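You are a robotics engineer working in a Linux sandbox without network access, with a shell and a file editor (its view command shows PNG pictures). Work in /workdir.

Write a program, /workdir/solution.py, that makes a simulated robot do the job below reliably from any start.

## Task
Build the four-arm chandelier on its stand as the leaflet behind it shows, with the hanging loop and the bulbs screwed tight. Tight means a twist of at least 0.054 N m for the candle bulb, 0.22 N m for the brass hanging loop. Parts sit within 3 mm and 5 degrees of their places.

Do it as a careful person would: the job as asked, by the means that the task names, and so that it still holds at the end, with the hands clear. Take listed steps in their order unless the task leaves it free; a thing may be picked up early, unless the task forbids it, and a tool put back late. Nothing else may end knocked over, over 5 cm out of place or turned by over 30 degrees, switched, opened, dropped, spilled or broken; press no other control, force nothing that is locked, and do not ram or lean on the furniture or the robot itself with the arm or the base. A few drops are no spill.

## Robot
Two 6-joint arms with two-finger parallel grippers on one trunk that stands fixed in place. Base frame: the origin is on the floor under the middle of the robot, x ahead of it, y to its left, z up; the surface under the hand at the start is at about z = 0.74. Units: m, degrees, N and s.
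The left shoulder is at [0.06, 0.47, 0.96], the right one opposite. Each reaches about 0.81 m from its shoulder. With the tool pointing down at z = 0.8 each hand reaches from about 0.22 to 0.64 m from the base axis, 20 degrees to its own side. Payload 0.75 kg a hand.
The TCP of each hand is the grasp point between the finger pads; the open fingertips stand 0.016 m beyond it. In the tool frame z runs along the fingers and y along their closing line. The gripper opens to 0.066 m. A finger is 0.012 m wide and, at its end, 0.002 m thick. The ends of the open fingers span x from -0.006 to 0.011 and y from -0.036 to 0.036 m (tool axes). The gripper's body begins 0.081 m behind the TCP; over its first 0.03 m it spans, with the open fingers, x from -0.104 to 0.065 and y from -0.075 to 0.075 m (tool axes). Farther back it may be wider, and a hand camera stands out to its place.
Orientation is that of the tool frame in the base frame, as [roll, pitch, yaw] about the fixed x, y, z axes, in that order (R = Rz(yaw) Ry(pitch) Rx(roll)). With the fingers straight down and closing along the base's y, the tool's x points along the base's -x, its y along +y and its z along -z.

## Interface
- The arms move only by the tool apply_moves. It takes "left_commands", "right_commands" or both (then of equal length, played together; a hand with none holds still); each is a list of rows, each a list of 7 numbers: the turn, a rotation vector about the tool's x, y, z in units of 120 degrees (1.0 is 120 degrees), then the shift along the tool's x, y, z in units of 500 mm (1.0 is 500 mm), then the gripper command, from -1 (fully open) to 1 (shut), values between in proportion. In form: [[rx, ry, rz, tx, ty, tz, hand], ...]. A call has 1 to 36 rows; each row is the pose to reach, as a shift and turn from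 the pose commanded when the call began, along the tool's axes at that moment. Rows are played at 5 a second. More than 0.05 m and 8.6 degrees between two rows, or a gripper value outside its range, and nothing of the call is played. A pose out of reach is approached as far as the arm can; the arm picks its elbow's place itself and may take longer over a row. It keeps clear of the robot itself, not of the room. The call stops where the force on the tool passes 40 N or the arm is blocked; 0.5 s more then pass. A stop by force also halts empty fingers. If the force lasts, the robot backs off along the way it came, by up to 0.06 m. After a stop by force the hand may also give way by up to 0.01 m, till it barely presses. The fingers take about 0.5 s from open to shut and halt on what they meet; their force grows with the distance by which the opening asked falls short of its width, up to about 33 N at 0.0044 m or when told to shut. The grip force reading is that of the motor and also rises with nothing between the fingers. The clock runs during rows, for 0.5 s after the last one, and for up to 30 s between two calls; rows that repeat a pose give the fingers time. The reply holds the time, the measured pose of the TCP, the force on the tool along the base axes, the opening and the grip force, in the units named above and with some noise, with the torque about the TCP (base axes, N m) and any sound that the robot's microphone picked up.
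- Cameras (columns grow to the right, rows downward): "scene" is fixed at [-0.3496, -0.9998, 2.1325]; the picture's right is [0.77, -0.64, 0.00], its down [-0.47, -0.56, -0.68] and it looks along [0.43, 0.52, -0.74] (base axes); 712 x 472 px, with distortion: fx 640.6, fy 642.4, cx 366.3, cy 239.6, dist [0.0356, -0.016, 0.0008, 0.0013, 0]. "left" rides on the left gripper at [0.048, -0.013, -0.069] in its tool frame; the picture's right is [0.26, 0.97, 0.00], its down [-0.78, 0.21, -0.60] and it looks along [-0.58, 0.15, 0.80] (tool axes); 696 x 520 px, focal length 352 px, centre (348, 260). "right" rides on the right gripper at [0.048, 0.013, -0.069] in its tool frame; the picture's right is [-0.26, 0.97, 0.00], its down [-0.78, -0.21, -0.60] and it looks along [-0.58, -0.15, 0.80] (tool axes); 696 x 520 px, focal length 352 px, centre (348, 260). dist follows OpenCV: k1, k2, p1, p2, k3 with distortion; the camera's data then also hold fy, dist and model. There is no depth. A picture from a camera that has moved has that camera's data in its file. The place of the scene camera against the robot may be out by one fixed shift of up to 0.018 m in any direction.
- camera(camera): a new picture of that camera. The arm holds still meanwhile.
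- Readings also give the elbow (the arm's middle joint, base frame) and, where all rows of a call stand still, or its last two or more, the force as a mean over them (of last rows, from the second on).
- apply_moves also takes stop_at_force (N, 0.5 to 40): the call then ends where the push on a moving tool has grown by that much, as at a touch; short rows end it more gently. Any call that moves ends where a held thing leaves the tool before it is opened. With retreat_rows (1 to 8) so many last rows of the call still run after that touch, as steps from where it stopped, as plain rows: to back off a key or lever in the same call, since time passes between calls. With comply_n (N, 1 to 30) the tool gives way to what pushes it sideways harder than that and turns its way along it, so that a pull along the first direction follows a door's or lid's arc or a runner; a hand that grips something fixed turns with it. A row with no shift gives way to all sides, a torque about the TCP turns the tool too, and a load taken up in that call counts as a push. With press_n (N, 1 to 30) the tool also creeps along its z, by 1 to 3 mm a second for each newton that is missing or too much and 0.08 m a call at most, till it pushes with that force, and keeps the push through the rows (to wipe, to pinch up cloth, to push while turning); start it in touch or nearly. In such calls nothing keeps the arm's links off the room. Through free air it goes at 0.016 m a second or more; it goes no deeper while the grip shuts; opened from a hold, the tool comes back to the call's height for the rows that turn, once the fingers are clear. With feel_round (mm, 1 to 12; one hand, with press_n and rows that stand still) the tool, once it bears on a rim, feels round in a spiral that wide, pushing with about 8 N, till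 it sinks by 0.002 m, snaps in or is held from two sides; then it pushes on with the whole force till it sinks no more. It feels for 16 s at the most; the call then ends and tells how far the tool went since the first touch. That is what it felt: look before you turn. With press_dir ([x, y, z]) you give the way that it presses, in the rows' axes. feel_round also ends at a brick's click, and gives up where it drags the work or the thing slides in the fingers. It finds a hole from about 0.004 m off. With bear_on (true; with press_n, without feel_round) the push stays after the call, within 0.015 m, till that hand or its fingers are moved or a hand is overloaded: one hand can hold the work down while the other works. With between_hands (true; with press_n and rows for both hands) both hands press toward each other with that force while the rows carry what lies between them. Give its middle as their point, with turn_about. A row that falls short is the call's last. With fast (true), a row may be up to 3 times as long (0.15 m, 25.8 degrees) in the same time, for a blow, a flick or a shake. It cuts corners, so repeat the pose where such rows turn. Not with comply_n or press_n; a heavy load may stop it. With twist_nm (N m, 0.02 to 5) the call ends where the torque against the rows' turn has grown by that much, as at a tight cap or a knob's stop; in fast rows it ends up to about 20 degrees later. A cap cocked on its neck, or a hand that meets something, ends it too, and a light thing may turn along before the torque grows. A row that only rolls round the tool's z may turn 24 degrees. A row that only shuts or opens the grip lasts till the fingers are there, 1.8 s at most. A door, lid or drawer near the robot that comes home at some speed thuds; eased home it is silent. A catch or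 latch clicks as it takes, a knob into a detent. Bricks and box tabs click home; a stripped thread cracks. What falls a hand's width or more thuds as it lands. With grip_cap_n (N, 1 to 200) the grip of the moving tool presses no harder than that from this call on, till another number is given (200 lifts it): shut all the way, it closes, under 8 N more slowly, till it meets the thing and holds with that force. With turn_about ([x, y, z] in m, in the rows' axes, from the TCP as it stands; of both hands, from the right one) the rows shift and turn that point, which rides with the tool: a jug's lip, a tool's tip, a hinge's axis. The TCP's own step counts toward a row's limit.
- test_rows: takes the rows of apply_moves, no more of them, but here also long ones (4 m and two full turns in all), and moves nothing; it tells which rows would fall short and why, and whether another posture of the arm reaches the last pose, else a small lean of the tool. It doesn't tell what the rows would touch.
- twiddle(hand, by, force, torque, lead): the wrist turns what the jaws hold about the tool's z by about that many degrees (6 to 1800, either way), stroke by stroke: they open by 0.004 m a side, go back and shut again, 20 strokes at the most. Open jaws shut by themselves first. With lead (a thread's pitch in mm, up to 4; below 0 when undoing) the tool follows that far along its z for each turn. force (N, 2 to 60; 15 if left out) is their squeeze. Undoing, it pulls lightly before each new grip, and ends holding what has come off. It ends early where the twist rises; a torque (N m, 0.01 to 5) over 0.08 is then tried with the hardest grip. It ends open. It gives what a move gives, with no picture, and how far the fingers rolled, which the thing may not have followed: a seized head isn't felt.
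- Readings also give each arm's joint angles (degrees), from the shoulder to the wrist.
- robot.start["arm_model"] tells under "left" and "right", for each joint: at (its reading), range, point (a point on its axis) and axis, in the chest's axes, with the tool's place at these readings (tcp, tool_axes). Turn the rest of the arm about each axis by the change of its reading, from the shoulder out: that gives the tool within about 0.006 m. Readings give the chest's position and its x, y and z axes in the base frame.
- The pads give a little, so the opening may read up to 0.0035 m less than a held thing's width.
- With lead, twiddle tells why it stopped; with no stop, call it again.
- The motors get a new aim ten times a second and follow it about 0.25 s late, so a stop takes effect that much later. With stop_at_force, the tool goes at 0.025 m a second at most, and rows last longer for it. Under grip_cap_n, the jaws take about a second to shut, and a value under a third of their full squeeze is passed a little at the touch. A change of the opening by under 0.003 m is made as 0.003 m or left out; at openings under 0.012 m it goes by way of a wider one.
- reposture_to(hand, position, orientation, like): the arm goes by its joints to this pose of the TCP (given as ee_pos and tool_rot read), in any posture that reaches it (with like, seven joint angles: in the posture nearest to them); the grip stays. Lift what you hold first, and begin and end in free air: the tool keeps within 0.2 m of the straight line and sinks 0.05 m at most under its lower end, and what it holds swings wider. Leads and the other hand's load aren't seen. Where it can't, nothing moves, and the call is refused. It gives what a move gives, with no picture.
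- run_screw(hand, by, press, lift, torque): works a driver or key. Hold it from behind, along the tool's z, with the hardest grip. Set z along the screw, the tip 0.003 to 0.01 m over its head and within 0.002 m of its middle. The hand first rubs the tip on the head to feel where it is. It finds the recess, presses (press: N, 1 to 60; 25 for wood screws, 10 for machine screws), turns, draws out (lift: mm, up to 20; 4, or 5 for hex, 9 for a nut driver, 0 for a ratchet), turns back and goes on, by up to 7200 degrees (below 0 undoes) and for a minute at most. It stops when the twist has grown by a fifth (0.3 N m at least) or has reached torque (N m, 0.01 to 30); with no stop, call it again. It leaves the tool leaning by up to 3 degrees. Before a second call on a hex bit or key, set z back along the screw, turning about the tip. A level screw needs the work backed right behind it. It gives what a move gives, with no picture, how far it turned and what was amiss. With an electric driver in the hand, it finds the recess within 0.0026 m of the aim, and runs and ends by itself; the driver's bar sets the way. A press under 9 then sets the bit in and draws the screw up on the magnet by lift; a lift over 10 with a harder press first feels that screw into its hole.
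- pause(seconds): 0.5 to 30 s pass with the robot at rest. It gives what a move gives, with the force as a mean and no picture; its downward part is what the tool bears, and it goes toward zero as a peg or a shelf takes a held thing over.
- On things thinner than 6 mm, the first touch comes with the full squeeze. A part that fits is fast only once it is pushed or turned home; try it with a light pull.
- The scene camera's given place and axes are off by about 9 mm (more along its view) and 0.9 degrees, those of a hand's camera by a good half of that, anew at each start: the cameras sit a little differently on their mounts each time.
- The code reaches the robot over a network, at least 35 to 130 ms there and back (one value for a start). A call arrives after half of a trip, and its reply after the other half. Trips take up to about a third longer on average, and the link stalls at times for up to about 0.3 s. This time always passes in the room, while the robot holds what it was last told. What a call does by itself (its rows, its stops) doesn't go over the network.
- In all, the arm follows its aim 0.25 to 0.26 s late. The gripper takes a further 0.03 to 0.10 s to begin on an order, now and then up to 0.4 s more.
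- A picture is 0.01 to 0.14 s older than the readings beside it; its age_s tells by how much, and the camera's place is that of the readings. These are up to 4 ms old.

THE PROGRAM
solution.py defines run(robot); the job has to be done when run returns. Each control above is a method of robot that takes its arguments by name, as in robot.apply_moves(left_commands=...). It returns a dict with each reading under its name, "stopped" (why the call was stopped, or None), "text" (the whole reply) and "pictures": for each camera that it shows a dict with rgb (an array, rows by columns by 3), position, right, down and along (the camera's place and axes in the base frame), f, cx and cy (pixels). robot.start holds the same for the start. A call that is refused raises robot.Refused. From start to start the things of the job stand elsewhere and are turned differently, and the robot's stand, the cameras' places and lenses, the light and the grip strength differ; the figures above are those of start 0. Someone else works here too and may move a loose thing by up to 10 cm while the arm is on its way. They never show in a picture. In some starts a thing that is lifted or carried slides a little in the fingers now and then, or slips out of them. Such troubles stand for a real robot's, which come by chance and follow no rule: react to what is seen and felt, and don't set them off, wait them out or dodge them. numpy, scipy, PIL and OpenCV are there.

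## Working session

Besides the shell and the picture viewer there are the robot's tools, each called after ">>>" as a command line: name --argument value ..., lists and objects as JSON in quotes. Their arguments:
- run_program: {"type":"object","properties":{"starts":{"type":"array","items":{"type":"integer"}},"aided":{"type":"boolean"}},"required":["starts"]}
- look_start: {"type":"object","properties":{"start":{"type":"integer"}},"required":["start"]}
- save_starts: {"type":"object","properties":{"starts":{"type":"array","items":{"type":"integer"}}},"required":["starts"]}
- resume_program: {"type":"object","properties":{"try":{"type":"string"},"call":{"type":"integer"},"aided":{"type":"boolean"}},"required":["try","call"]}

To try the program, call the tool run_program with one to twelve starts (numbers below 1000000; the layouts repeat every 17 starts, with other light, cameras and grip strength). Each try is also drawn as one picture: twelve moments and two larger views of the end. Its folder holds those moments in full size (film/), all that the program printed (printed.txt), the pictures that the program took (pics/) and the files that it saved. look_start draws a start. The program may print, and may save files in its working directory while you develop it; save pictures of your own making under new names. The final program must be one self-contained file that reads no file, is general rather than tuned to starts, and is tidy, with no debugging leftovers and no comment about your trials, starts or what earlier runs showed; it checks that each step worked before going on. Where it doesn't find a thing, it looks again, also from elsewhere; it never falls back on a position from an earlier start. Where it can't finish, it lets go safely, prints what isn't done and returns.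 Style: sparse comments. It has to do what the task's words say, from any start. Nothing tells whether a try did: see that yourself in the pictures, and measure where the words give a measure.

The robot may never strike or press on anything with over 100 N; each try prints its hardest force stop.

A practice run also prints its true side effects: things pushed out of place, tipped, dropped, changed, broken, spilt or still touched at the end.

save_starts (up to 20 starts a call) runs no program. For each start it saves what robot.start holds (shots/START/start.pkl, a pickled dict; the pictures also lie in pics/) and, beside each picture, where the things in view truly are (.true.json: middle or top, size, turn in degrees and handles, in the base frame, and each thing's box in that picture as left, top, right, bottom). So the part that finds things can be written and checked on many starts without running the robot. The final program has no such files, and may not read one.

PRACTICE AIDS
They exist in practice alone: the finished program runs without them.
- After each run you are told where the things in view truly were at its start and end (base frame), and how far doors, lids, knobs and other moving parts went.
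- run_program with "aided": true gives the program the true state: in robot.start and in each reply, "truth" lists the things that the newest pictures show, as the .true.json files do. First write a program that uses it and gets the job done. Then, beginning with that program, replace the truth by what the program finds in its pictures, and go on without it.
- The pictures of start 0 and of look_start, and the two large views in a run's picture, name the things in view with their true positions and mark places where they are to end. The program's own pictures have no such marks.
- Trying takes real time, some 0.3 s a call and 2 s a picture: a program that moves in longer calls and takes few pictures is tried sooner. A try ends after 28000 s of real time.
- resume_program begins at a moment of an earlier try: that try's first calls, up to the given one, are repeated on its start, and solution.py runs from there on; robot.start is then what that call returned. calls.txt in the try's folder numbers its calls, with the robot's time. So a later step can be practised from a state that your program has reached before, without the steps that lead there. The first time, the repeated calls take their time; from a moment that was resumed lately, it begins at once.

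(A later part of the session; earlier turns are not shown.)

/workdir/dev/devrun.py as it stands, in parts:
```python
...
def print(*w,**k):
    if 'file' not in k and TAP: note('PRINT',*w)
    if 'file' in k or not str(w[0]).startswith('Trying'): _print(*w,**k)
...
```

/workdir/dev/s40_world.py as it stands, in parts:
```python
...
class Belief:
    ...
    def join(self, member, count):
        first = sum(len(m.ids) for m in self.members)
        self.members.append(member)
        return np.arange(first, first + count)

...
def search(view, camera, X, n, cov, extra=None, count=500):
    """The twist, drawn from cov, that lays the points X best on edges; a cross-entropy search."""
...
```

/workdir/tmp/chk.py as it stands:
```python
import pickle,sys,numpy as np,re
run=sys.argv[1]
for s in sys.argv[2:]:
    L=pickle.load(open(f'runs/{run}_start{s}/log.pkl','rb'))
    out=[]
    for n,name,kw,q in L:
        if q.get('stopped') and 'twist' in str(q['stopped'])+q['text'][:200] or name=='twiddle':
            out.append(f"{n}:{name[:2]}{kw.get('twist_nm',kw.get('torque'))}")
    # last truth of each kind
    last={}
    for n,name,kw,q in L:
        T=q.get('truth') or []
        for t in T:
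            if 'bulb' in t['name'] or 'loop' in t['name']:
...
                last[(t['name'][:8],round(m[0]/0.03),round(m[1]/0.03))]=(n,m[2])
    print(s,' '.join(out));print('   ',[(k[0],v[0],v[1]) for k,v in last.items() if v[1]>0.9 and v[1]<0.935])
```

```bash
cd /workdir && sed -i "s/m=t.get('middle',t.get('top'))/m=t.get('middle') or t.get('top') or t.get('position');\n                if m is None: m=[v for v in t.values() if isinstance(v,list) and len(v)==3][0]/" tmp/chk.py && python tmp/chk.py 035 210 213 216 204 308 309 310 311 313 317 320 321; grep -n -i "tight\|screw\|twist" runs/035_start311/log.txt | head -30
```

```text
210 
    []
213 
    []
216 
    []
204 
    [('candle b', 808, 0.928), ('candle b', 772, 0.928)]
308 
    []
309 
    []
310 
    [('candle b', 827, 0.927)]
311 
    []
313 
    []
317 
    []
320 
    [('candle b', 901, 0.927)]
321 
    []
525:[ 722 #429] stroke 0 turned 453.4843 twist 0.0803 free True off [ 0.948  0.476 -0.259]
526:[ 732 #433] stroke 1 turned 632.9365 twist 0.0730 free True off [ 0.546 -0.223  0.003]
527:[ 740 #437] stroke 2 turned 812.6481 twist -0.0086 free True off [ 0.341 -0.128  0.342]
528:[ 748 #441] stroke 3 turned 992.0168 twist 0.0628 free True off [ 0.335 -0.026  0.686]
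529:[ 758 #445] stroke 4 turned 1171.1872 twist 0.0901 free True off [0.533 0.073 1.335]
530:[ 765 #449] stroke 5 turned 1349.9715 twist 0.0130 free True off [0.325 0.073 1.481]
531:[ 775 #453] stroke 6 turned 1529.9327 twist 0.0690 free True off [0.517 0.575 1.922]
536:[ 788 #462] stroke 7 turned 1708.8650 twist 0.1304 free True off [-0.227  0.338  0.013]
537:[ 804 #466] STOP apply_moves {'twist_nm': 0.12} stopped in row 23 (right hand): the torque grew by the amount asked; the commanded pose is now the measured one | t: 803.5 left_ee_pos: [0.2438, 0.4159, 1.0568] left_tool_rot: [-178.9, 1.4, 167.3] left_ft_force: [0.4, 0.3, 0.2] left_wrist_torque: [0.0, -0.03, -0.01] left_width: 0.0469 left_grip_force: 0.0 left_joint angles: [15.3, -32.9, 0.0,
538:[ 804 #466] stroke 8 turned 1816.6576 twist -0.0166 free False off [-0.52   0.444  1.471]
816:[1168 #696] stroke 0 turned 592.7322 twist -0.0212 free True off [ 0.389  0.329 -1.917]
817:[1181 #700] stroke 1 turned 905.3131 twist -0.0024 free True off [0.265 2.842 0.218]
821:[1203 #709] STOP apply_moves {'twist_nm': 0.06} stopped in row 10 (right hand): the torque grew by the amount asked; the commanded pose is now the measured one | t: 1203.1 left_ee_pos: [0.2437, 0.4159, 1.0569] left_tool_rot: [-178.9, 1.5, 167.3] left_ft_force: [0.4, -0.4, -0.8] left_wrist_torque: [-0.04, 0.02, 0.0] left_width: 0.0469 left_grip_force: 0.1 left_joint angles: [15.3, -33.0, 0.
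822:[1203 #709] stroke 2 turned 1091.6604 twist -0.0437 free False off [-1.258  0.51   0.289]
856:[1260 #743] stroke 0 turned 576.0721 twist 0.0043 free True off [ 0.77   0.262 -0.588]
857:[1270 #747] stroke 1 turned 888.1417 twist 0.0338 free True off [0.961 0.455 0.93 ]
859:[1292 #753] STOP apply_moves {'twist_nm': 0.06} stopped in row 34 (right hand): the torque grew by the amount asked; the commanded pose is now the measured one | t: 1291.9 left_ee_pos: [0.2437, 0.4159, 1.0569] left_tool_rot: [-178.9, 1.5, 167.3] left_ft_force: [0.1, -1.0, -0.1] left_wrist_torque: [-0.02, 0.01, 0.05] left_width: 0.0469 left_grip_force: 0.0 left_joint angles: [15.3, -33.0, 0
860:[1292 #753] stroke 2 turned 1062.5499 twist -0.1083 free False off [ 1.33  -2.572 -1.236]
900:[1361 #793] stroke 0 turned 576.1243 twist 0.0296 free True off [ 1.482 -0.84  -2.468]
901:[1375 #797] stroke 1 turned 888.5758 twist 0.0218 free True off [ 1.46  -0.852 -2.159]
902:[1394 #803] STOP apply_moves {'twist_nm': 0.06} stopped in row 7 (right hand): the torque grew by the amount asked; the commanded pose is now the measured one | t: 1394.4 left_ee_pos: [0.2437, 0.4159, 1.0569] left_tool_rot: [-178.9, 1.5, 167.3] left_ft_force: [0.6, 0.7, 0.6] left_wrist_torque: [-0.01, 0.0, 0.01] left_width: 0.0469 left_grip_force: 0.1 left_joint angles: [15.3, -33.0, 0.0,
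903:[1394 #803] stroke 2 turned 1083.9374 twist -0.0746 free False off [ 1.648 -1.262 -1.25 ]
934:[1452 #834] stroke 0 turned 592.5383 twist 0.0519 free True off [-1.653  0.362  0.908]
936:[1467 #839] stroke 1 turned 905.4530 twist 0.0604 free True off [ 0.372  0.666 -3.394]
937:[1486 #845] STOP apply_moves {'twist_nm': 0.06} stopped in row 10 (right hand): the torque grew by the amount asked; the commanded pose is now the measured one | t: 1486.5 left_ee_pos: [0.2437, 0.4159, 1.0569] left_tool_rot: [-178.9, 1.5, 167.3] left_ft_force: [-0.6, -0.3, -0.3] left_wrist_torque: [-0.01, -0.01, 0.01] left_width: 0.0469 left_grip_force: 0.0 left_joint angles: [15.3, -33.0,
938:[1486 #845] stroke 2 turned 1090.8491 twist -0.1349 free False off [ 0.459 -0.546 -2.873]
```

```bash
cd /workdir && cat > tmp/chk.py <<'E'
import sys,re
run=sys.argv[1]
for s in sys.argv[2:]:
    out=[];cur=None
    for l in open(f'runs/{run}_start{s}/log.txt'):
        m=re.search(r'stroke (\d+) turned ([\d.]+)',l)
        if m:
            if m.group(1)=='0': cur=[0,[]];out.append(cur)
            cur[0]=float(m.group(2));cur[1]=[]
        m=re.search(r'  step (\S+) lag (\S+)',l)
        if m: cur[1].append(float(m.group(1)))
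    print(s,' | '.join(f"{t:.0f} "+','.join(f'{x:.2f}' for x in r[-3:])+f' ({len(r)})' for t,r in out))
E
python tmp/chk.py 035 210 213 216 204 308 309 310 311 313 317 320 321; grep -c "" runs/035_start311/printed.txt; cat runs/035_start311/printed.txt | head; ls runs/035_start311 | grep -v "^v_\|^b_\|^cp_"
```

```text
210 1812 0.32,0.39,0.47 (6) | 1095 0.24,0.45 (2) | 1068 0.18,0.15,0.35 (10) | 1081 0.18,0.39 (2) | 1092 0.27,0.42 (2)
213 1820 0.33,0.36,0.49 (5) | 1083 0.24,0.33 (2) | 1083 0.35,0.38 (2) | 1083 0.27,0.28 (2) | 1092 0.30,0.33 (2)
216 1825 0.34,0.40,0.44 (4) | 1099 0.30,0.27 (2) | 1083 0.37,0.42 (2) | 1082 0.29,0.38 (2) | 1092 0.32,0.40 (2)
204 1818 0.31,0.37,0.45 (5) | 1067 0.05,0.22,0.36 (7) | 1085 0.21,0.28 (2) | 1081 0.16,0.42 (2) | 1086 0.27,0.46 (2)
308 1823 0.31,0.38,0.43 (4) | 1086 0.32,0.28 (2) | 1081 0.13,0.27,0.20 (3) | 1077 0.20,0.46 (2) | 1087 0.26,0.33 (2)
309 1825 0.24,0.34,0.45 (3) | 1078 0.13,0.25,0.29 (6) | 1085 0.16,0.23,0.22 (3) | 1089 0.39,0.31 (2) | 1085 0.32,0.43 (2)
310 1816 0.33,0.41,0.51 (5) | 1083 0.33,0.37 (2) | 1085 0.37,0.55 (2) | 1085 0.22,0.42 (2) | 1083 0.32,0.30 (2)
311 1817 0.30,0.40,0.45 (5) | 1092 0.33,0.23 (2) | 1063 0.12,0.18,0.36 (7) | 1084 0.25,0.20 (2) | 1091 0.28,0.40 (2)
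313 1812 0.33,0.40,0.48 (6) | 1067 0.18,0.18,0.29 (7) | 1081 0.19,0.32 (2) | 1083 0.20,0.20 (2) | 1090 0.36,0.37 (2)
317 1819 0.33,0.43,0.46 (5) | 1066 0.13,0.17,0.43 (6) | 1082 0.36,0.42 (2) | 1083 0.25,0.24 (2) | 1088 0.20,0.15,0.25 (3)
320 1809 0.30,0.37,0.45 (6) | 1082 0.10,0.33 (2) | 1083 0.21,0.36 (2) | 1083 0.17,0.27 (2) | 1079 0.37,0.44 (2)
321 1820 0.35,0.40,0.49 (5) | 1086 0.45,0.43 (2) | 1082 0.27,0.36 (2) | 1085 0.26,0.36 (2) | 1087 0.33,0.42 (2)
1
The chandelier is built.
calls.txt
film
film.png
log.pkl
log.pks
log.txt
pics
printed.txt
solution.py
```

```bash
cd /workdir && cat dev/s60_hand.py dev/s70_plan.py
```

```text
# ---------------------------------------------------------------- moving a hand

class Trouble(Exception):
    """A step did not go as it should."""


class Hopeless(Exception):
    """The job cannot be finished."""


def floats(values):
    return np.asarray(values, float).tolist()


def gripper_balls():
    """Balls (x, y, z, radius) round the shut gripper, and the side to which each goes as it opens."""
    balls = []
    for back, count in ((1, 4), (4.5, 4), (9, 4), (15, 3), (23, 3), (34, 3), (48, 3), (65, 3), (84, 3)):
        half, margin = min(1.3 + 0.41 * back, 24) / 2, 0.4 + 0.04 * back
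        front = min(8.3 + 0.21 * back + 0.5 * max(back - 35, 0), 30)
        for x, side in product(np.linspace(half - min(1.5 + 0.33 * back, 26), front - half, count), (1, -1)):
            balls.append((x, side * (half + margin - 0.4), 16 - back, half + margin, side))
    balls += [(x, y, -95, 16, 0) for x in (-21, 0, 21) for y in range(-63, 64, 21)]
    balls += [(55, y, -80, 30, 0) for y in (-15, 15)] + [(x, 0, -130, 34, 0) for x in (-80, -40)]
    balls += [(0, 0, z, 46, 0) for z in (-135, -168, -200)]
    balls = np.array(balls)
    return balls[:, :3] * MM, balls[:, 3] * MM, balls[:, 4]


BALLS, RADII, SIDES = gripper_balls()


def opened(width):
    return BALLS + np.multiply.outer(width, np.outer(SIDES, [0, 0.5, 0]))


def gripper_distance(X, width):
    bulk = (norm(X - centre) - radius for centre, radius in zip(BALLS[SIDES == 0], RADII[SIDES == 0]))
    return reduce(np.minimum, bulk, np.maximum(finger_distance(X, width), -0.1 - X[..., 2]))


class Hand(Limb):
    """Keeps track of the way in which each joint leans on its friction, and of how its aim has drifted."""
    GIVE = np.array([0.04, 0.08, 0.1, 0.03, 0.03, 0.05])

    def __init__(self, robot, belief, side):
        super().__init__(belief, side)
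        self.robot, self.asked, self.cast, self.looks = robot, OPEN, np.zeros(2), 0
        self.load, self.load_width, self.gape, self.tries, self.partner = None, 0.0, OPEN, 0, None
        self.way, self.drift, self.shunned = np.zeros(6), np.zeros(6), []
        self.take(robot.start)
        self.command, self.exact = forward(side, self.q + friction(self.q)[0]), False

    def take(self, reply):
        R = Rotation.from_euler("xyz", reply[self.side + "_tool_rot"], degrees=True).as_matrix()
        self.q = inverse(self.side, pose(reply[self.side + "_ee_pos"], R))
        self.width, self.text = reply[self.side + "_width"], reply["text"]
        self.twist = -np.dot(reply[self.side + "_wrist_torque"], R[:, 2])
        return reply

    def anchor(self):
        """Makes the commanded pose known again; for free air."""
        q = self.q + friction(self.q)[0]
        T = forward(self.side, q)
        angles = Rotation.from_matrix(T[:3, :3]).as_euler("xyz", degrees=True)
        try:
            self.take(self.robot.reposture_to(hand=self.side, position=floats(T[:3, 3]), orientation=floats(angles),
                                              like=floats(np.insert(q, 2, 0))))
        except self.robot.Refused:
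            return
        self.command, self.exact, self.way = T, True, np.zeros(6)

    def play(self, poses, **options):
        """Commands a series of poses; False if the robot stopped before their end."""
        steps = []
        for last, T in zip([self.command] + poses, poses):
            span = twist_between(last, T)
            rolls = np.allclose(last[:3, 2:], T[:3, 2:])
            count = int(max(norm(span[:3]) / 0.048, norm(span[3:]) / DEG / (23.5 if rolls else 8.3))) + 1
            steps += [nudged(last, span * (k + 1) / count) for k in range(count)]
        while steps:
            rows = [floats([*turn_vector(T[:3, :3]) / DEG / 120, *T[:3, 3] / 0.5, 1 - 2 * self.asked / OPEN])
                    for T in inv(self.command) @ steps[:36]]
            reply = self.take(self.robot.apply_moves(**{self.side + "_commands": rows}, **options))
            self.command, steps = steps[:36][-1], steps[36:]
            if reply["stopped"] or "as far as the arm can" in reply["text"]:
                offset = 0 if "now the measured one" in reply["text"] else friction(self.q)[0]
                self.command, self.exact = forward(self.side, self.q + offset), False
                return False
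        return True

    def follow(self, path, learn=True, **options):
        """Runs through joint angles so that the joints, not their commands, arrive."""
        commands = []
        for previous, q in zip([self.q, *path], path):
            self.way = np.clip(self.way + (q - previous) / self.GIVE, -1, 1)
            self.drift = self.drift * np.exp(-norm(q - previous) / 15)
            sag, drag = friction(q)
            commands.append(forward(self.side, q + sag + self.way * drag + self.drift))
        done = self.play(commands + commands[-1:], **options)
        if done and learn:
            self.drift += 0.7 * np.clip(path[-1] - self.q, -0.6, 0.6)
        return done

    def slide(self, T, step=0.008, **options):
        start = self.pose()
        span = twist_between(start, T)
        count = int(max(norm(span[:3]) / step, norm(span[3:]) / DEG / 4)) + 1
        return self.follow([self.joints_for(nudged(start, span * (k + 1) / count)) for k in range(count)], **options)

    def settle(self, T, tolerance, step=0.008, tip=np.zeros(3), way=UP):
        """Brings a point of the tool to where it is at T; the wrist, with its low friction, trims it across the way."""
        if self.joints_for(T)[2] < JOINTS[0, 2] - 1:
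            raise Trouble("the place is out of reach")
        across, done = np.eye(3) - np.outer(way, way), self.slide(T, step)
        for attempt in range(7):
            if not done:
                self.shunned.append(self.joints_for(T))
                raise Trouble("the hand was stopped")
            now = apply(self.pose(), tip)
            miss = apply(T, tip) - now
            level = abs(miss @ way) < (1.5 + 0.3 * attempt) * MM
            note("     settle", miss * 1000, "q", self.joints_for(T) - self.q + 0j)
            if attempt == 6 or level and norm(miss @ across) < tolerance:
                return norm(miss)
            if level and norm(miss @ across) < 3 * MM:
                slopes = np.array([apply(self.pose(self.q + d), tip) - now for d in np.eye(6)[3:5]]) @ across
                trim = np.linalg.solve(slopes @ slopes.T + (0.7 * MM) ** 2 * np.eye(2), slopes @ miss)
                done = self.follow([self.q + np.r_[0, 0, 0, trim, 0]])
            else:
                done = self.slide(T, step)

    def roll(self, angle, step=23.0, rest=0, **options):
        """Turns the last joint alone."""
        count, command = int(abs(angle) / step) + 1, self.command
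        before = self.q[5]
        done = self.play([command @ pose(R=rz(angle * min((k + 1) / count, 1))) for k in range(count + rest)], **options)
        if not done and "now the measured one" not in self.text:
            self.command = command @ pose(R=rz(MIRROR[self.side] * (self.q[5] - before)))
        return done

    def jaws(self, width, **options):
        self.asked = float(np.clip(width, 0, OPEN))
        self.play([self.command] * 2, **options)

    def look(self):
        data = self.robot.camera(camera=self.side)["pictures"][self.side]
        axes = Rotation.from_matrix(np.array([data["right"], data["down"], data["along"]]).T).as_matrix()
        camera, self.looks = pose(data["position"], axes), self.looks + 1
        self.mount = nudged(self.mount, twist_between(self.mount, inv(forward(self.side, self.q)) @ camera) / self.looks)
        return View(self, data, inverse(self.side, camera @ inv(self.mount)))

    def balls(self, q, width, load=None):
        """Centres and radii of balls round the gripper, the forearm and a load."""
        T, joint = self.pose(q), elbow(self.side, q)[..., None, :]
        X = apply(T, opened(width))
        forearm = joint + (X[..., -1:, :] - joint) * np.linspace(0.2, 0.8, 4)[:, None]
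        studs = apply(T, apply(load.value, load.shape.studs) if load else np.zeros((0, 3)))
        return np.concatenate([X, forearm, studs], -2), np.r_[RADII, [0.046] * 4, [2 * MM] * studs.shape[-2]]


# ---------------------------------------------------------------- planning

SPARE, LIFT, HOVER = 10 * MM, 28 * MM, 20 * MM
SOCKET = np.array([91.1 * MM, 0, 0])
SCREWS = {"loop": 1.5 * MM, "bulb": 2.8 * MM}
# The point gripped, the turns about z and tilts of the tool, how far beyond the TCP the point lies, the width,
# and the slant of a bent tube there.
SITES = {
    "body": [((0, 0, 113), (0,), range(-60, 61, 15), 10, 9.8)],
    "arm": [((91.1, 0, 62), (60, 90, 120, 240, 270, 300), range(-90, 91, 15), 4, 18.4),
            ((7, 0, 38), (0, 180), range(-90, 91, 15), 2, 7.6), ((20, 0, 48), (0, 180), range(-90, 91, 15), 1, 7.6),
            ((0, 0, 12), (90, 270), (-105, -90, -75, 75, 90, 105), 11, 18),
            ((91.1, 0, 64), (90, 270), (-90, -75, -60, -45, 45, 60, 75, 90), 10, 18.4),
            ((39, 0, 33.3), (90, 270), (-120, -105, -90, -75, 75, 90, 105, 120), 11, 7.6, -29)],
    "plate": [((0, 0, 6.4), (0,), range(-45, 46, 15), 11, 52.8), ((0, 0, 3), (0,), range(135, 226, 15), 11, 52.8)],
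    "baluster": [((0, 0, 20), (0,), range(-165, 181, 15), 4, 45.8)],
    "bead": [((0, 0, 15), (0,), range(-90, 91, 15), 6, 33.7)],
    "loop": [((0, 0, 40), (0,), range(-60, 61, 15), 3, 7.2), ((0, 0, 32.3), (90,), range(-105, 106, 15), 11, 36.8),
             ((0, 0, 7), (0, 45, 90, 135), range(-90, 91, 15), 10, 26.2)],
    "pan": [((0, 0, 9), (0,), range(-60, 61, 15), 10, 54), ((0, 0, 8.5), (0,), range(135, 226, 15), 11, 54)],
    "sleeve": [((0, 0, 27), (0,), range(-90, 91, 15), 7, 27.1), ((0, 0, 19), (0,), (-75, -60, -45, 45, 60, 75), 10, 27.1),
               ((0, 0, 35), (0,), range(-75, 76, 15), 10, 27.1)],
    "bulb": [((0, 0, 53), (0,), range(-105, 106, 15), 3, 35.6), ((0, 0, 9), (0,), range(90, 271, 15), 10, 13.2)],
}


def site_grips(kind, point, yaws, tilts, depth, width, slant=0):
    for yaw, tilt in product(yaws, tilts):
        higher = 2.2 * abs(np.sin(2 * tilt * DEG)) * np.sign(90 - tilt) * (kind in ("plate", "pan"))
        aside = 0 if kind in SCREWS and tilt == 0 else 3.2
        T = pose((point + UP * higher) * MM, ry(slant) @ rz(yaw) @ ry(tilt) @ DOWN)
        yield T @ pose((-aside * MM, 0, -depth * MM)), width * MM


@lru_cache(None)
def grips(kind):
    """Poses of the tool in the part's frame, and the part's width at each."""
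    return tuple(np.array(column) for column in zip(*[grip for site in SITES[kind] for grip in site_grips(kind, *site)]))


@lru_cache(None)
def twins(kind):
    """The turns that leave a part as it was."""
    turns = pose(R=rz(np.arange(0, 360, {"arm": 360, "loop": 180}.get(kind, 15))))
    if kind in ("sleeve", "bead"):
        return np.vstack([turns, turns @ pose(UP * SHAPES[kind].high[2], DOWN)])
    return turns


def levelled(kind, T):
    """A round part's pose, turned about its axis till its y is level."""
    return T if kind in ("arm", "loop") else T @ pose(R=rz(heading(T[2, :2])))


def unease(kind, holds):
    """How ill holds suit the fitting of a part."""
    tilt = lean(holds @ pose(R=DOWN))
    if kind in ("sleeve", "bead"):
        tilt = np.minimum(tilt, 180 - tilt)
    tip = apply(holds, np.array([[0, 0, 6 * MM]]))[:, 0]
    if kind == "arm":
        across = np.abs(holds[:, 1, 1])
        return np.where((norm(tip[:, :2] - SOCKET[:2]) < 0.012) & (tilt < 35), (tilt / 30) ** 2 + 2 * across ** 2, np.inf)
    if kind in SCREWS:
        flat = kind == "bulb" or (np.abs(holds[:, 1, 1]) > 0.9) & (tip[:, 2] > 0.025)
        return np.where((tilt < 20) & flat, (tilt / 10) ** 2, np.inf)
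    return np.where(tilt < 95, (tilt / 45) ** 2, np.inf)


def gape(kind, width):
    """How wide the fingers stand open round a part; the body's stem comes between them before it is seen from near."""
    return np.minimum(width + SPARE * (4 if kind == "body" else 1), OPEN)


def backed(T, distance):
    return T @ pose((0, 0, -distance))


def spun(T, point, angle):
    """T turned about the upright through a point."""
    return pose(point) @ pose(R=rz(angle)) @ pose(-point) @ T


class Place:
    """Where a part comes to rest in the frame of a thing, and how far above that its guide begins."""

    def __init__(self, parent, T, entry=0.0, final=False):
        self.parent, self.T, self.entry, self.final = parent, T, entry, final

    def pose(self):
        return self.parent.pose() @ self.T

    def tool(self, load, height, pitch=0.0):
        """The pose of the tool that holds its load so high above the place."""
        return shifted(self.pose() @ pose(R=ry(-pitch)), UP * height) @ inv(load.value)

    def height(self, part):
        return part.pose()[2, 3] - self.pose()[2, 3]


class Room:
    """What a hand has to keep clear of. It may come close to the ground and to the snug things."""

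    def __init__(self, world, hand, without=(), snug=None, ghosts=(), partner=False):
        self.hand, self.items, self.floor = hand, [], snug is not None
        for thing in world.obstacles(hand.load, *without):
            self.add(thing.shape.solids, thing.pose(), self.floor and (thing in snug or thing is world.tray))
        for kind, T in ghosts:
            self.add(SHAPES[kind].solids, T)
        self.add(FURNITURE, np.eye(4))
        if world.leaflet is not None:
            self.add([LEAFLET], world.leaflet)
        if partner:
            other = hand.partner
            X, radii = other.balls(other.q, other.width)
            back, width, arm = inv(other.pose()), other.width, X[-4:]
            self.items.append((lambda Y: np.minimum(gripper_distance(apply(back, Y), width),
                                                    norm(Y[:, None] - arm).min(1) - 0.05) - 4 * MM,
                               X.min(0) - 0.05, X.max(0) + 0.05, False))

    def add(self, solids, T, snug=False):
        for solid in solids:
            if not getattr(solid, "flat", False):
                corners = apply(T, solid.corners)
                self.items.append((placed(solid, T), corners.min(0), corners.max(0), snug))

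    def gap(self, X, radii):
        """For each set of balls, the least distance to anything, up to 25 mm."""
        shape, radii = X.shape[:-1], np.broadcast_to(radii, X.shape[:-1]).ravel()
        X = X.reshape(-1, 3)
        low, high = (np.ascontiguousarray(X.T) + sign * (radii + 0.025) for sign in (-1, 1))
        gaps = np.minimum(X[:, 2] - radii - TABLE, 0.025)
        if self.floor:
            gaps[gaps > 0] = 0.025
        for distance, a, b, snug in self.items:
            k = np.flatnonzero((high[1] > a[1]) & (low[1] < b[1]) & (low[2] < b[2]) & (high[0] > a[0]) & (low[0] < b[0]))
            if len(k):
                d = distance(X[k]) - radii[k]
                gaps[k] = np.minimum(gaps[k], np.where(snug & (d > 0), 1, d))
        return gaps.reshape(shape).min(-1)

    def effort(self, stages, width, cost=0.0, collide=True):
        """Adds to cost how awkward and how tight it is to take the tool through the stages."""
        joints = [self.hand.joints_for(T) for T in stages]
        cost = cost + np.max([strain(q) for q in joints], axis=0)
        cost = cost + sum(4 * (np.abs(joints[0] - q).max(-1) < 12) for q in self.hand.shunned)
        width, tight = np.broadcast_to(np.minimum(width, OPEN), cost.shape), np.zeros(cost.shape)
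        for q in joints if collide else []:
            left = np.isfinite(cost + tight)
            for k in np.array_split(np.flatnonzero(left), left.sum() // 600 + 1):
                gap = self.gap(*self.hand.balls(q.reshape(-1, 6)[k], width.ravel()[k]))
                tight.flat[k] = np.maximum(tight.flat[k], np.where(gap > 0, 2 * (1 - ramp(gap, 0, 0.012)) ** 2, np.inf))
        return cost + tight

    def takes(self, kind, holds, widths, T, collide=True):
        """Costs and poses of the tool for picking a part up, by hold and by twin."""
        G = T[..., None, None, :, :] @ twins(kind) @ holds[:, None]
        slope = lean(G @ pose(R=DOWN))
        cost = np.where(slope < 80, (slope / 60) ** 2, np.inf) + 3 * G[..., 2, 1] ** 2
        cost += 6 * (np.abs(G[..., 2, 1]) > 0.4) * (kind == "arm")
        stages = [G, backed(G, 0.022), backed(G, 0.045), shifted(G, UP * LIFT)]
        return self.effort(stages, gape(kind, widths[:, None]), cost, collide), G

    def puts(self, kind, holds, widths, places, collide=True):
        """Costs of putting a part down by hold and by way, and the ways as (place, twin, drop)."""
        turns = twins("pan" if kind == "loop" and lean(places[0].T) < 5 else kind)
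        falls = kind not in ("arm", *SCREWS)
        ways = [(place, turn, drop) for place in places for turn in turns
                for drop in ((0, 0.012, 0.024) if falls and place.entry > 0.03 else (0,))]
        rests = {place: place.pose() for place in places}
        T = np.array([shifted(rests[place] @ turn, UP * drop) for place, turn, drop in ways])
        rise, drops = np.array([(place.entry + HOVER - drop, drop) for place, _, drop in ways]).T
        P = shifted(T, UP * 2.5 * MM * (not places[0].entry)) @ holds[:, None]
        stages = [P, backed(P, 0.025), shifted(P, UP * rise[:, None] / 2), shifted(P, UP * rise[:, None])]
        cost = 30 * drops + np.where(lean(P @ pose(R=DOWN)) < 95, 0, np.inf)
        if places[0].final:
            cost = cost + unease(kind, holds)[:, None]
            if kind in SCREWS:
                stages += [spun(P, T[:, :3, 3], -angle) for angle in range(30, 241, 30)]
        return self.effort(stages, gape(kind, widths[:, None]), cost, collide), ways

    def route(self, goal):
        """Joint angles along a curve to the goal that keeps its distance from everything, or None."""
        hand, rng, t = self.hand, np.random.default_rng(0), np.linspace(0, 1, 41)[:, None]
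        start, width, best = hand.q, hand.width if hand.load else max(hand.width, hand.asked), (np.inf, None)
        straight = start + (goal - start) * t * t * (3 - 2 * t)
        low, high = np.minimum(JOINTS[0], start), np.maximum(JOINTS[1], start)
        for size in (0, 6, 12, 20, 30, 42, 20, 30):
            bends = rng.normal(size=(2, 14 if size else 1, 1, 6)) * [0.45, 0.45, 0.6, 0.4, 0.5, 0.4] + [0, -1, 0.5, 0, 0.4, 0]
            paths = np.clip(straight + size * 3 * t * (1 - t) * ((1 - t) * bends[0] + t * bends[1]), low, high)
            X, radii = hand.balls(paths, width, hand.load)
            gaps = self.gap(X, radii)
            gone = np.cumsum(norm(np.diff(X, axis=1, prepend=X[:, :1]))[..., :8].mean(-1), axis=1)
            wanted = np.minimum(gaps[:, :1] - MM + 0.15 * gone, gaps[:, -1:] - MM + 0.15 * (gone[:, -1:] - gone))
            short = (np.minimum(wanted, 0.02) - gaps).max(1).clip(0)
            touches = gaps.min(1) < np.minimum(gaps[:, [0, -1]].min(1), 4 * MM) - MM
            cost = np.where(touches, np.inf, gone[:, -1] + 60 * short)
            best = min(best, (cost.min(), paths[cost.argmin()]), key=lambda entry: entry[0])
            if np.isfinite(cost.min()) and short[cost.argmin()] == 0:
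                break
        return None if best[1] is None else paced(hand, best[1])


def paced(hand, path):
    """The path in rows that start and end gently."""
    T = hand.pose(path)
    turns = norm(turn_vector(T[1:, :3, :3] @ T[:-1, :3, :3].swapaxes(1, 2))) / DEG
    rows = np.max([norm(np.diff(T[:, :3, 3], axis=0)) / (0.03 if hand.load else 0.04), turns / 7.5,
                   np.abs(np.diff(path, axis=0)).max(1) / 8], axis=0)
    marks = np.r_[0, np.cumsum(rows + 1e-6)]
    count = int(marks[-1]) + 3
    paces = np.minimum(np.minimum(np.arange(1, count + 1), np.arange(count, 0, -1)) / 2.5, 1)
    return np.transpose([np.interp(np.cumsum(paces) / paces.sum() * marks[-1], marks, q) for q in path.T])


def passes(kind, holds, widths, wanted):
    """Costs of taking a part out of the other hand by its hold, by grip and by twin, and the grips."""
    takers, spans = grips(kind)
    G = twins(kind) @ takers[:, None]
    costs = np.full((len(holds), *G.shape[:2]), np.inf)
    k = np.flatnonzero(np.isfinite(wanted))
    X = np.concatenate([apply(backed(G[k], back), opened(gape(kind, spans[k, None]))) for back in (0, 0.025)], -2)
    for cost, hold, width in zip(costs, holds, widths):
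        gap = (gripper_distance(apply(inv(hold), X), width + SPARE) - np.tile(RADII, 2)).min(-1)
        cost[k] = wanted[k, None] + np.where(gap > 4 * MM, 3 * (1 - ramp(gap, 0, 0.03)) ** 2, np.inf)
    return costs, G
```

```bash
cd /workdir && cat dev/s10_solids.py dev/s15_parts.py dev/s20_kin.py dev/s30_pic.py
```

```text
# ---------------------------------------------------------------- solids

class Solid:
    """Surface points with normals; a point with a tangent lies on a sharp edge."""

    def __init__(self):
        self.points, self.normals, self.tangents = (np.zeros((0, 3)) for _ in range(3))
        self.links = np.zeros((0, 2), int)

    def add_sheet(self, points, normals):
        ids = len(self.points) + np.arange(points[..., 0].size).reshape(points.shape[:2])
        around = np.c_[ids.ravel(), np.roll(ids, 1, 1).ravel()]
        along = np.c_[ids[1:].ravel(), ids[:-1].ravel()]
        self.links = np.vstack([self.links, around, along])
        self.add_edge(points.reshape(-1, 3), normals.reshape(-1, 3), 0)

    def add_edge(self, points, normals, tangents):
        self.points = np.vstack([self.points, points])
        self.normals = np.vstack([self.normals, np.broadcast_to(normals, points.shape)])
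        self.tangents = np.vstack([self.tangents, np.broadcast_to(tangents, points.shape)])

    @cached_property
    def corners(self):
        return np.array(list(product(*zip(self.points.min(0), self.points.max(0)))))


class Lathe(Solid):
    """A profile of (radius, height) in mm, from below outward and up, turned about z."""
    CELL, MARGIN = 0.25 * MM, 40 * MM

    def __init__(self, *strokes, at=(0, 0, 0), hidden=()):
        super().__init__()
        self.at = np.array(at) * MM
        curves = [self.curve(np.array(s, float) * MM) for s in strokes]
        self.outline = np.vstack([c[0] for c in curves])
        for k, (line, normal) in enumerate(curves):
            if np.ptp(line[:, 1]) > 0.5 * MM and line[:, 0].max() > 0:
                ring = self.ring(48)
                self.add_sheet(self.spun(line, ring) + self.at, self.spun(normal, ring))
            following = curves[(k + 1) % len(curves)][1][0]
            if line[-1, 0] > MM and normal[-1] @ following < 0.9 and k not in hidden:
                ring = self.ring(int(line[-1, 0] * 6500) + 16)
                self.add_edge(self.spun(line[-1:], ring)[0] + self.at,
                              self.spun(unit(normal[-1:] + following), ring)[0], np.cross(UP, ring))
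        self.table = None

    @staticmethod
    def curve(knots):
        s = np.r_[0, np.cumsum(norm(np.diff(knots, axis=0)))]
        t = np.linspace(0, s[-1], int(s[-1] / MM) + 2)
        spline = CubicSpline(s, knots)
        return spline(t), unit(spline(t, 1))[:, ::-1] * [1, -1]

    @staticmethod
    def ring(count):
        a = np.arange(count) * 2 * np.pi / count
        return np.c_[np.cos(a), np.sin(a), 0 * a]

    @staticmethod
    def spun(line, ring):
        return line[:, None, :1] * ring + line[:, None, 1:] * UP

    def distance(self, X):
        if self.table is None:
            self.low = np.array([self.outline[:, 0].max(), 0]) * -1 + [0, self.outline[:, 1].min()] - self.MARGIN
            size = ((self.outline.max(0) + self.MARGIN - self.low) / self.CELL).astype(int)
            inside = np.zeros(size[::-1], np.uint8)
            for mirror in (1, -1):
                corners = (self.outline * [mirror, 1] - self.low) / self.CELL
                cv2.fillPoly(inside, [np.round(corners).astype(np.int32)], 1)
            outer, inner = (cv2.distanceTransform(m, cv2.DIST_L2, 5) for m in (1 - inside, inside))
            self.table = (outer - inner + 0.5).T * self.CELL
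        X = X - self.at
        return lookup(self.table, self.low, self.CELL, np.hypot(X[..., 0], X[..., 1]), X[..., 2])


class Tube(Solid):
    """A round bar bent through (x, z) points in mm."""
    CELL, MARGIN = 0.5 * MM, 40 * MM

    def __init__(self, knots, radius):
        super().__init__()
        self.radius = radius * MM
        self.line, across = Lathe.curve(np.array(knots, float) * MM)
        ring = Lathe.ring(20)
        normals = np.insert(across, 1, 0, 1)[:, None] * ring[:, :1] + ring[:, 1:2] * [0, 1, 0]
        self.add_sheet(np.insert(self.line, 1, 0, 1)[:, None] + normals * self.radius, normals)
        self.table = None

    def distance(self, X):
        if self.table is None:
            self.low = self.line.min(0) - self.MARGIN
            size = ((self.line.max(0) + self.MARGIN - self.low) / self.CELL).astype(int)
            grid = np.indices(size).transpose(1, 2, 0) * self.CELL + self.low
            self.table = cKDTree(self.line).query(grid)[0]
        return np.hypot(lookup(self.table, self.low, self.CELL, X[..., 0], X[..., 2]), X[..., 1]) - self.radius


class Box(Solid):
    """A box between two corners in mm; a flat one is only an outline drawn on a surface."""

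    def __init__(self, low, high, yaw=0.0, step=1.0, hollow=False):
        super().__init__()
        low, high = np.array(low) * MM, np.array(high) * MM
        self.middle, self.half, self.R = (low + high) / 2, (high - low) / 2, rz(yaw)
        self.flat = self.half[2] == 0
        for axis in range(2 if self.flat else 3):
            count = int(2 * self.half[axis] / (step * MM)) + 1
            along = ((np.arange(count) + 0.5) / count * 2 - 1)[:, None] * self.half * np.eye(3)[axis]
            for signs in ((1, 1), (-1, 1), (1, -1), (-1, -1))[:2 if self.flat else 4]:
                side = np.insert(signs, axis, 0)
                normal = unit(side * [1.0, 1.0, 0.0 if self.flat else 1.0]) * (-1 if hollow else 1)
                self.add_edge((self.middle + side * self.half + along) @ self.R.T, self.R @ normal, self.R[:, axis])

    def distance(self, X):
        if self.flat:
            return np.ones(X.shape[:-1])
        d = np.abs(X @ self.R - self.middle) - self.half
        return norm(np.maximum(d, 0)) + np.minimum(d.max(-1), 0)


class Wedge(Solid):
    """A tapering bar between two rectangles (x0, x1, y0, y1, z) in mm; only its outline shows."""

    def __init__(self, *ends):
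        super().__init__()
        base, tip = (np.array([(a, c, z), (b, c, z), (b, d, z), (a, d, z)]) * MM for a, b, c, d, z in ends)
        rims = [np.linspace(c, np.roll(c, -1, 0), 6).transpose(1, 0, 2).reshape(-1, 3) for c in (base, tip)]
        faces = unit(np.cross(np.roll(base, -1, 0) - base, tip - base)).repeat(6, 0)
        self.add_sheet(np.vstack([np.linspace(*rims, 24), [rims[1]]]), np.vstack([[faces] * 24, [faces * 0 + UP]]))

    def distance(self, X):
        return np.ones(X.shape[:-1])


def lookup(table, low, cell, a, b):
    i, j = (a - low[0]) / cell, (b - low[1]) / cell
    ic, jc = np.clip(i, 0, table.shape[0] - 1), np.clip(j, 0, table.shape[1] - 1)
    near = table[(ic + 0.5).astype(int), (jc + 0.5).astype(int)]
    beyond = np.hypot(i - ic, j - jc) * cell
    return np.where(beyond > 0, np.hypot(near, beyond), near)


def farthest(points, count):
    """So many of the points, spread evenly."""
    chosen, gaps = [], norm(points - points.mean(0)) + 1
    for _ in range(count):
        chosen.append(gaps.argmax())
        gaps = np.minimum(gaps, norm(points - points[chosen[-1]]))
    return points[chosen]


class Shape:
    def __init__(self, *solids):
        self.solids = solids
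        self.points, self.normals, self.tangents = (
            np.vstack([getattr(s, name) for s in solids]) for name in ("points", "normals", "tangents"))
        starts = np.cumsum([0] + [len(s.points) for s in solids])
        self.links = np.vstack([s.links + k for s, k in zip(solids, starts)])
        self.sharp = np.flatnonzero(norm(self.tangents) > 0)
        self.low, self.high = self.points.min(0), self.points.max(0)
        self.middle = (self.low + self.high) / 2
        self.reach = norm(self.points - self.middle).max()

    def distance(self, X):
        return np.min([s.distance(X) for s in self.solids], axis=0)

    @cached_property
    def skin(self):
        """Points about 3 mm apart all over the surface."""
        sheets = []
        for solid in self.solids:
            box = zip(solid.points.min(0) - 2 * MM, solid.points.max(0) + 3 * MM)
            X = np.mgrid[tuple(slice(a, b, 3 * MM) for a, b in box)].reshape(3, -1).T
            X = X[np.abs(solid.distance(X)) < 1.7 * MM]
            slope = np.transpose([solid.distance(X + d) - solid.distance(X - d) for d in np.eye(3) * 0.6 * MM])
            sheets.append(X - unit(slope) * solid.distance(X)[:, None])
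        return np.vstack(sheets)

    @cached_property
    def hull(self):
        return farthest(self.points[ConvexHull(self.points).vertices], 150)

    @cached_property
    def studs(self):
        return farthest(self.skin, 50)

    def contour(self, eye):
        """Points of the outline and of sharp edges as seen from eye, with normals across the view."""
        facing = ((eye - self.points) * self.normals).sum(1)
        i, j = self.links[facing[self.links[:, 0]] * facing[self.links[:, 1]] < 0].T
        w = (facing[i] / (facing[i] - facing[j]))[:, None]
        smooth = self.points[i] * (1 - w) + self.points[j] * w
        across = np.cross(self.tangents[self.sharp], unit(eye - self.points[self.sharp]))
        clear = norm(across) > 0.3
        k, across = self.sharp[clear], unit(across[clear])
        across *= np.where((across * self.normals[k]).sum(1) < 0, -1, 1)[:, None]
        return (np.vstack([smooth, self.points[k]]),
                np.vstack([unit(self.normals[i] * (1 - w) + self.normals[j] * w), across]))



# ---------------------------------------------------------------- the parts, in mm, each standing on z = 0

def chain(*corners):
    return list(zip(corners, corners[1:]))


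def post(radius, height, at):
    return Lathe(*chain((0, 0), (radius, 0), (radius, height), (0, height)), at=at)


def bush(inner, outer, height, at=(0, 0, 0)):
    return Lathe(*chain((inner, 0), (outer, 0), (outer, height), (inner, height), (inner, 0)), at=at)


COLUMNS = (-112.5, -37.5, 37.5, 112.5)
SHAPES = {
    "tray": Shape(
        Box((-159, -390, -12), (159, 390, 0), step=3),
        *[Box((x - 10.5, 343, 0), (x + 10.5, 377, 17)) for x in COLUMNS],
        *[post(4.6, 7, (x, 185, 0)) for x in COLUMNS],
        *[post(9.4, 10.2, (x, -265, 0)) for x in COLUMNS],
        *[bush(7.6, 18, 14.5, (x, -335.3, 0)) for x in COLUMNS]),
    "body": Shape(
        Lathe(*chain((0, 0), (76, 0), (76, 14)), [(76, 14), (75, 16.7), (72.5, 17.7)],
              *chain((72.5, 17.7), (17.4, 17.7), (11, 35.5)), [(11, 35.5), (30, 45.5), (46.1, 62.7)],
              *chain((46.1, 62.7), (46.1, 87.3), (4.9, 87.3), (4.9, 191), (3, 193), (0, 193)), hidden=(0, 3, 4, 7, 8)),
        *[Box((20, -4.05, 87.3), (38.1, 4.05, 87.3), yaw, hollow=True) for yaw in (0, 90, 180, 270)]),
    "arm": Shape(
        Box((-9, -4.2, 0), (9, 4.2, 23.3)),
        Tube([(3.9, 22), (4.5, 30.1), (8, 40.1), (20.6, 48.4), (32.4, 42.8), (41, 29.9), (48.6, 14.8),
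              (63.1, 4.2), (78.5, 6), (89.6, 18), (91.1, 37)], 3.8),
        Lathe(*chain((0, 36.5), (14.2, 36.5), (14.2, 38.4), (9.2, 38.4), (9.2, 80), (8.2, 83.4), (7.5, 83.4),
                     (7.5, 65), (0, 65)), at=(91.1, 0, 0), hidden=(3, 4, 7))),
    "plate": Shape(Lathe(*chain((5.3, 0), (26.4, 0), (26.4, 7.5)), [(26.4, 7.5), (16, 10.3), (5.3, 12)],
                         [(5.3, 12), (5.3, 0)])),
    "baluster": Shape(Lathe([(5, 0), (9, 0)], [(9, 0), (17.4, 7), (22.8, 18), (21.2, 29), (15.3, 42), (10.4, 52)],
                            *chain((10.4, 52), (5, 52), (5, 0)))),
    "bead": Shape(Lathe([(5, 0), (8.2, 0)], [(8.2, 0), (14.1, 6), (16.85, 15), (14.1, 24), (8.2, 30)],
                        *chain((8.2, 30), (5, 30), (5, 0)), hidden=(0, 1))),
    "loop": Shape(
        Lathe(*chain((0, 0), (13.1, 0), (13.1, 13)), [(13.1, 13), (8.9, 16.7), (0, 18)], hidden=(1,)),
        Tube([(14.8 * np.sin(a), 32.3 - 14.8 * np.cos(a)) for a in np.linspace(0, 2 * np.pi, 13)], 3.6)),
    "pan": Shape(Lathe(*chain((10, 0), (14.1, 0), (27, 6.4), (27, 15), (25.4, 15), (25.4, 6.6), (10, 1.8), (10, 0)),
                       hidden=(0,))),
    "sleeve": Shape(bush(10.1, 13.55, 40)),
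    "bulb": Shape(Lathe(*chain((0, 0), (6.6, 0), (6.6, 18.4), (7.9, 18.4)),
                        [(7.9, 18.4), (11.4, 29), (16.3, 41), (17.8, 54), (15.6, 68), (11, 81), (5.3, 91), (0, 96.8)],
                        hidden=(1,))),
}
FINGERTIP = Shape(Wedge((-8.7, 12.9, 1.55, 10.1, -6), (-1.5, 8.3, -0.25, 1.25, 15.8)))
LEAFLET = Box((0, -210, 0), (100, 210, 295), step=50)
FURNITURE = [Box((-300, -617, 700), (185, 617, 850), step=500), Box((-300, -1100, 700), (275, -655, 1300), step=500)]
TABLE, TRAY = 0.740, 0.752
COUNTS = {"body": 1, "arm": 4, "plate": 1, "baluster": 1, "bead": 1, "loop": 1, "pan": 4, "sleeve": 4, "bulb": 4}
SYMMETRY = {"body": 90, "arm": 360, "loop": 180}
PAINT = {"body": "body", "arm": "arm", "plate": "brass", "baluster": "teal", "bead": "amber", "loop": "brass",
         "pan": "brass", "sleeve": "ivory", "bulb": "white"}
CORE = {"body": (0, 0, 70), "arm": (91.1, 0, 55), "plate": (12, 0, 8), "baluster": (0, 0, 22), "bead": (0, 0, 15),
        "loop": (0, 0, 9), "pan": (18, 0, 7), "sleeve": (0, 0, 20), "bulb": (0, 0, 55)}
RIVALS = {"pan": "plate", "plate": "pan"}
LYING = {"body": [], "arm": [rx(90), rx(-90)], "plate": [rx(180)], "baluster": [rx(90)], "bead": [rx(90)],
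         "loop": [rx(100)], "pan": [rx(180)], "sleeve": [rx(90)], "bulb": [rx(80)]}

# ---------------------------------------------------------------- the arm's geometry

SHOULDER = {"left": np.array([0.06, 0.47, 0.96]), "right": np.array([0.06, -0.47, 0.96])}
MIRROR = {"left": -1.0, "right": 1.0}
UPPER_ARM, FOREARM, HAND = np.array([0.0595, 0.0, 0.3]), 0.3, 0.1997
DOWN = np.diag([-1.0, 1.0, -1.0])
OPEN = 0.066
JOINTS = np.array([[-100, -60, 21, -150, 20, -162], [140, 66, 141, 150, 122, 162]])


def elbow(side, q):
    return SHOULDER[side] + rz(MIRROR[side] * q[..., 0]) @ ry(q[..., 1]) @ UPPER_ARM


def forward(side, q):
    m = MIRROR[side]
    fore = rz(m * q[..., 0]) @ ry(q[..., 1] + q[..., 2])
    R = fore @ rz(m * q[..., 3]) @ ry(q[..., 4]) @ rz(m * q[..., 5])
    return pose(elbow(side, q) + fore[..., 2] * FOREARM + R[..., 2] * HAND, R)


def inverse(side, T):
    """Joint angles for poses of the tool; out of reach, those of the stretched arm."""
    m, upper = MIRROR[side], norm(UPPER_ARM)
    wrist = T[..., :3, 3] - T[..., :3, 2] * HAND - SHOULDER[side]
    cosine = np.clip((norm(wrist) ** 2 - upper ** 2 - FOREARM ** 2) / (2 * upper * FOREARM), -1, 1)
    bend, crank, swing = np.arccos(cosine), np.arctan2(UPPER_ARM[0], UPPER_ARM[2]), heading(wrist)
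    pitch = (np.arctan2(norm(wrist[..., :2]), wrist[..., 2]) - crank
             - np.arctan2(FOREARM * np.sin(bend), upper + FOREARM * cosine)) / DEG
    bend = (bend + crank) / DEG
    M = (rz(swing) @ ry(pitch + bend)).swapaxes(-1, -2) @ T[..., :3, :3]
    return np.stack([m * swing, pitch, bend, m * heading(M[..., 2]), lean(M), m * heading(M[..., 2, :2] * [-1, 1])], -1)


def strain(q):
    """How awkward postures are; infinite beyond the joints' ranges."""
    slack = np.minimum(q - JOINTS[0], JOINTS[1] - q)
    cost = (np.clip(1 - slack / [20, 6, 20, 70, 18, 30], 0, 1) ** 2).sum(-1)
    return np.where(slack.min(-1) < 0, np.inf, cost)


def friction(q):
    """By how many degrees each joint's command has to lead it: against sagging, and toward where it goes."""
    upper = (ry(q[1]) @ UPPER_ARM)[0]
    reach = norm((apply(forward("right", q), -0.1 * UP) - SHOULDER["right"])[:2])
    return (np.array([0, -0.31 - 1.62 * (reach + upper), -0.08 - 0.96 * (reach - upper), 0, 0, 0]),
            np.array([0.14, 0.49 + 0.98 * (reach + upper), 0.15 + 0.89 * (reach - upper), 0.12, 0.2, 0.19]))

# ---------------------------------------------------------------- pictures

def finger_distance(X, width):
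    """Distance from points in the tool frame to the two wedge-shaped fingers."""
    back = 0.016 - X[..., 2]
    across = np.abs(X[..., 1]) - width / 2
    thick = np.minimum(0.0013 + 0.41 * back, 0.024)
    ahead = X[..., 0] - np.minimum(0.0083 + 0.21 * back + 0.5 * (back - 0.035).clip(0), 0.03)
    behind = -X[..., 0] - np.minimum(0.0015 + 0.33 * back, 0.026)
    return np.max([-back, -across, (across - thick) * 0.93, ahead * 0.9, behind * 0.95], axis=0)


class Picture:
    def __init__(self, data):
        self.rgb = data["rgb"]
        self.f, self.centre = data["f"], np.array([data["cx"], data["cy"]]) - 0.5
        self.size = np.array(self.rgb.shape[1::-1])
        image = cv2.GaussianBlur(self.rgb.astype(np.float32), (0, 0), 0.7)
        r, g, b = image.transpose(2, 0, 1)
        self.channels = np.dstack([(r + g + b) / 3, 1.2 * (r - g), 1.2 * ((r + g) / 2 - b)])
        self.gap_maps = None

    def gaps(self, u, normal):
        """Distance in pixels to the nearest edge that runs across each normal."""
        if self.gap_maps is None:
            gain = 1 / np.sqrt(self.channels[..., :1] + 25) / 8
            dx, dy = (cv2.Sobel(self.channels, cv2.CV_32F, *d) * gain for d in ((1, 0), (0, 1)))
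            xx, xy, yy = (dx * dx).sum(2), (dx * dy).sum(2), (dy * dy).sum(2)
            angle, strength = np.arctan2(2 * xy, xx - yy) / 2, np.sqrt(xx + yy) * 100
            edges = cv2.Canny((strength * np.cos(angle)).astype(np.int16), (strength * np.sin(angle)).astype(np.int16),
                              30, 55, L2gradient=True) > 0
            blanks = (~edges | (np.abs(wrap(angle / DEG - 15 * k, 180)) > 17) for k in range(12))
            self.gap_maps = np.array([cv2.convertScaleAbs(cv2.distanceTransform(b.astype(np.uint8), cv2.DIST_L2, 3), alpha=4)
                                      for b in blanks])
        bins = np.round(np.arctan2(normal[..., 1], normal[..., 0]) / DEG / 15).astype(int) % 12
        at = (np.clip(u, 0, self.size - 1) + 0.5).astype(int)
        return np.where(self.holds(u, 0), self.gap_maps[bins, at[..., 1], at[..., 0]] / 4, 99)

    def project(self, camera, X):
        Y = (X - camera[:3, 3]) @ camera[:3, :3]
        return Y[..., :2] / np.maximum(Y[..., 2:], 1e-3) * self.f + self.centre, Y[..., 2]

    def holds(self, u, margin=4):
        return ((u > margin) & (u < self.size - 1 - margin)).all(-1)

    def sample(self, image, u):
        u = u.astype(np.float32)
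        return cv2.remap(image, u[..., 0], u[..., 1], cv2.INTER_LINEAR, borderMode=cv2.BORDER_REPLICATE)

    def edges_near(self, u, normal, width):
        """Offset and weight of the best edge along each normal, within about width pixels."""
        radius = int(max(3, np.ceil(2.5 * width)))
        steps = np.arange(-2 * radius - 2, 2 * radius + 3) / 2
        line = u[:, None] + steps[:, None] * normal[:, None]
        side = normal[:, None, ::-1] * [1, -1]
        colour = sum(self.sample(self.channels, line + k * side) for k in (-1.5, 0, 1.5)) / 3
        strength = norm(colour[:, 4:] - colour[:, :-4]) / np.sqrt(colour[:, 2:-2, 0].clip(0) + 25) / 2
        before, here, after, steps = strength[:, :-2], strength[:, 1:-1], strength[:, 2:], steps[3:-3]
        merit = ((here >= after) & (here > before)) * np.minimum(here, 3) * np.exp(-0.5 * (steps / width) ** 2)
        best = np.arange(len(u)), merit.argmax(1)
        found = (merit[best] > 0) & self.holds(u, 2)
        between = (after - before)[best] / np.maximum((2 * here - before - after)[best], 1e-6) / 4
        return steps[best[1]] + between * found, np.clip(here[best] - 0.25, 0, 1) * found


def hidden(points, eye, blockers):
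    """Marches from each point to the eye; blockers are distance functions."""
    span = norm(eye - points)
    way = (eye - points) / span[:, None]
    gone = np.full(len(points), 1.2 * MM)
    blocked = np.zeros(len(points), bool)
    active = np.arange(len(points))
    for step in range(40):
        X = points[active] + way[active] * gone[active, None]
        d = np.min([distance(X) for distance in blockers], axis=0)
        blocked[active] = d < -0.35 * MM
        gone[active] += np.maximum(d, (0.8 + 0.1 * step) * MM)
        active = active[~blocked[active] & (gone[active] < span[active] - 0.01)]
        if not len(active):
            break
    return blocked


def spaced(u, normal, cell):
    """Indices that keep one point per cell and direction."""
    direction = np.round(np.arctan2(normal[:, 1], normal[:, 0]) / (np.pi / 2)).astype(int) % 4
    cells = (u // cell).astype(int)
    return np.unique((cells[:, 0] * 1000 + cells[:, 1]) * 4 + direction, return_index=True)[1]


def placed(shape, T):
    back = inv(T)
    return lambda X: shape.distance(apply(back, X))
```

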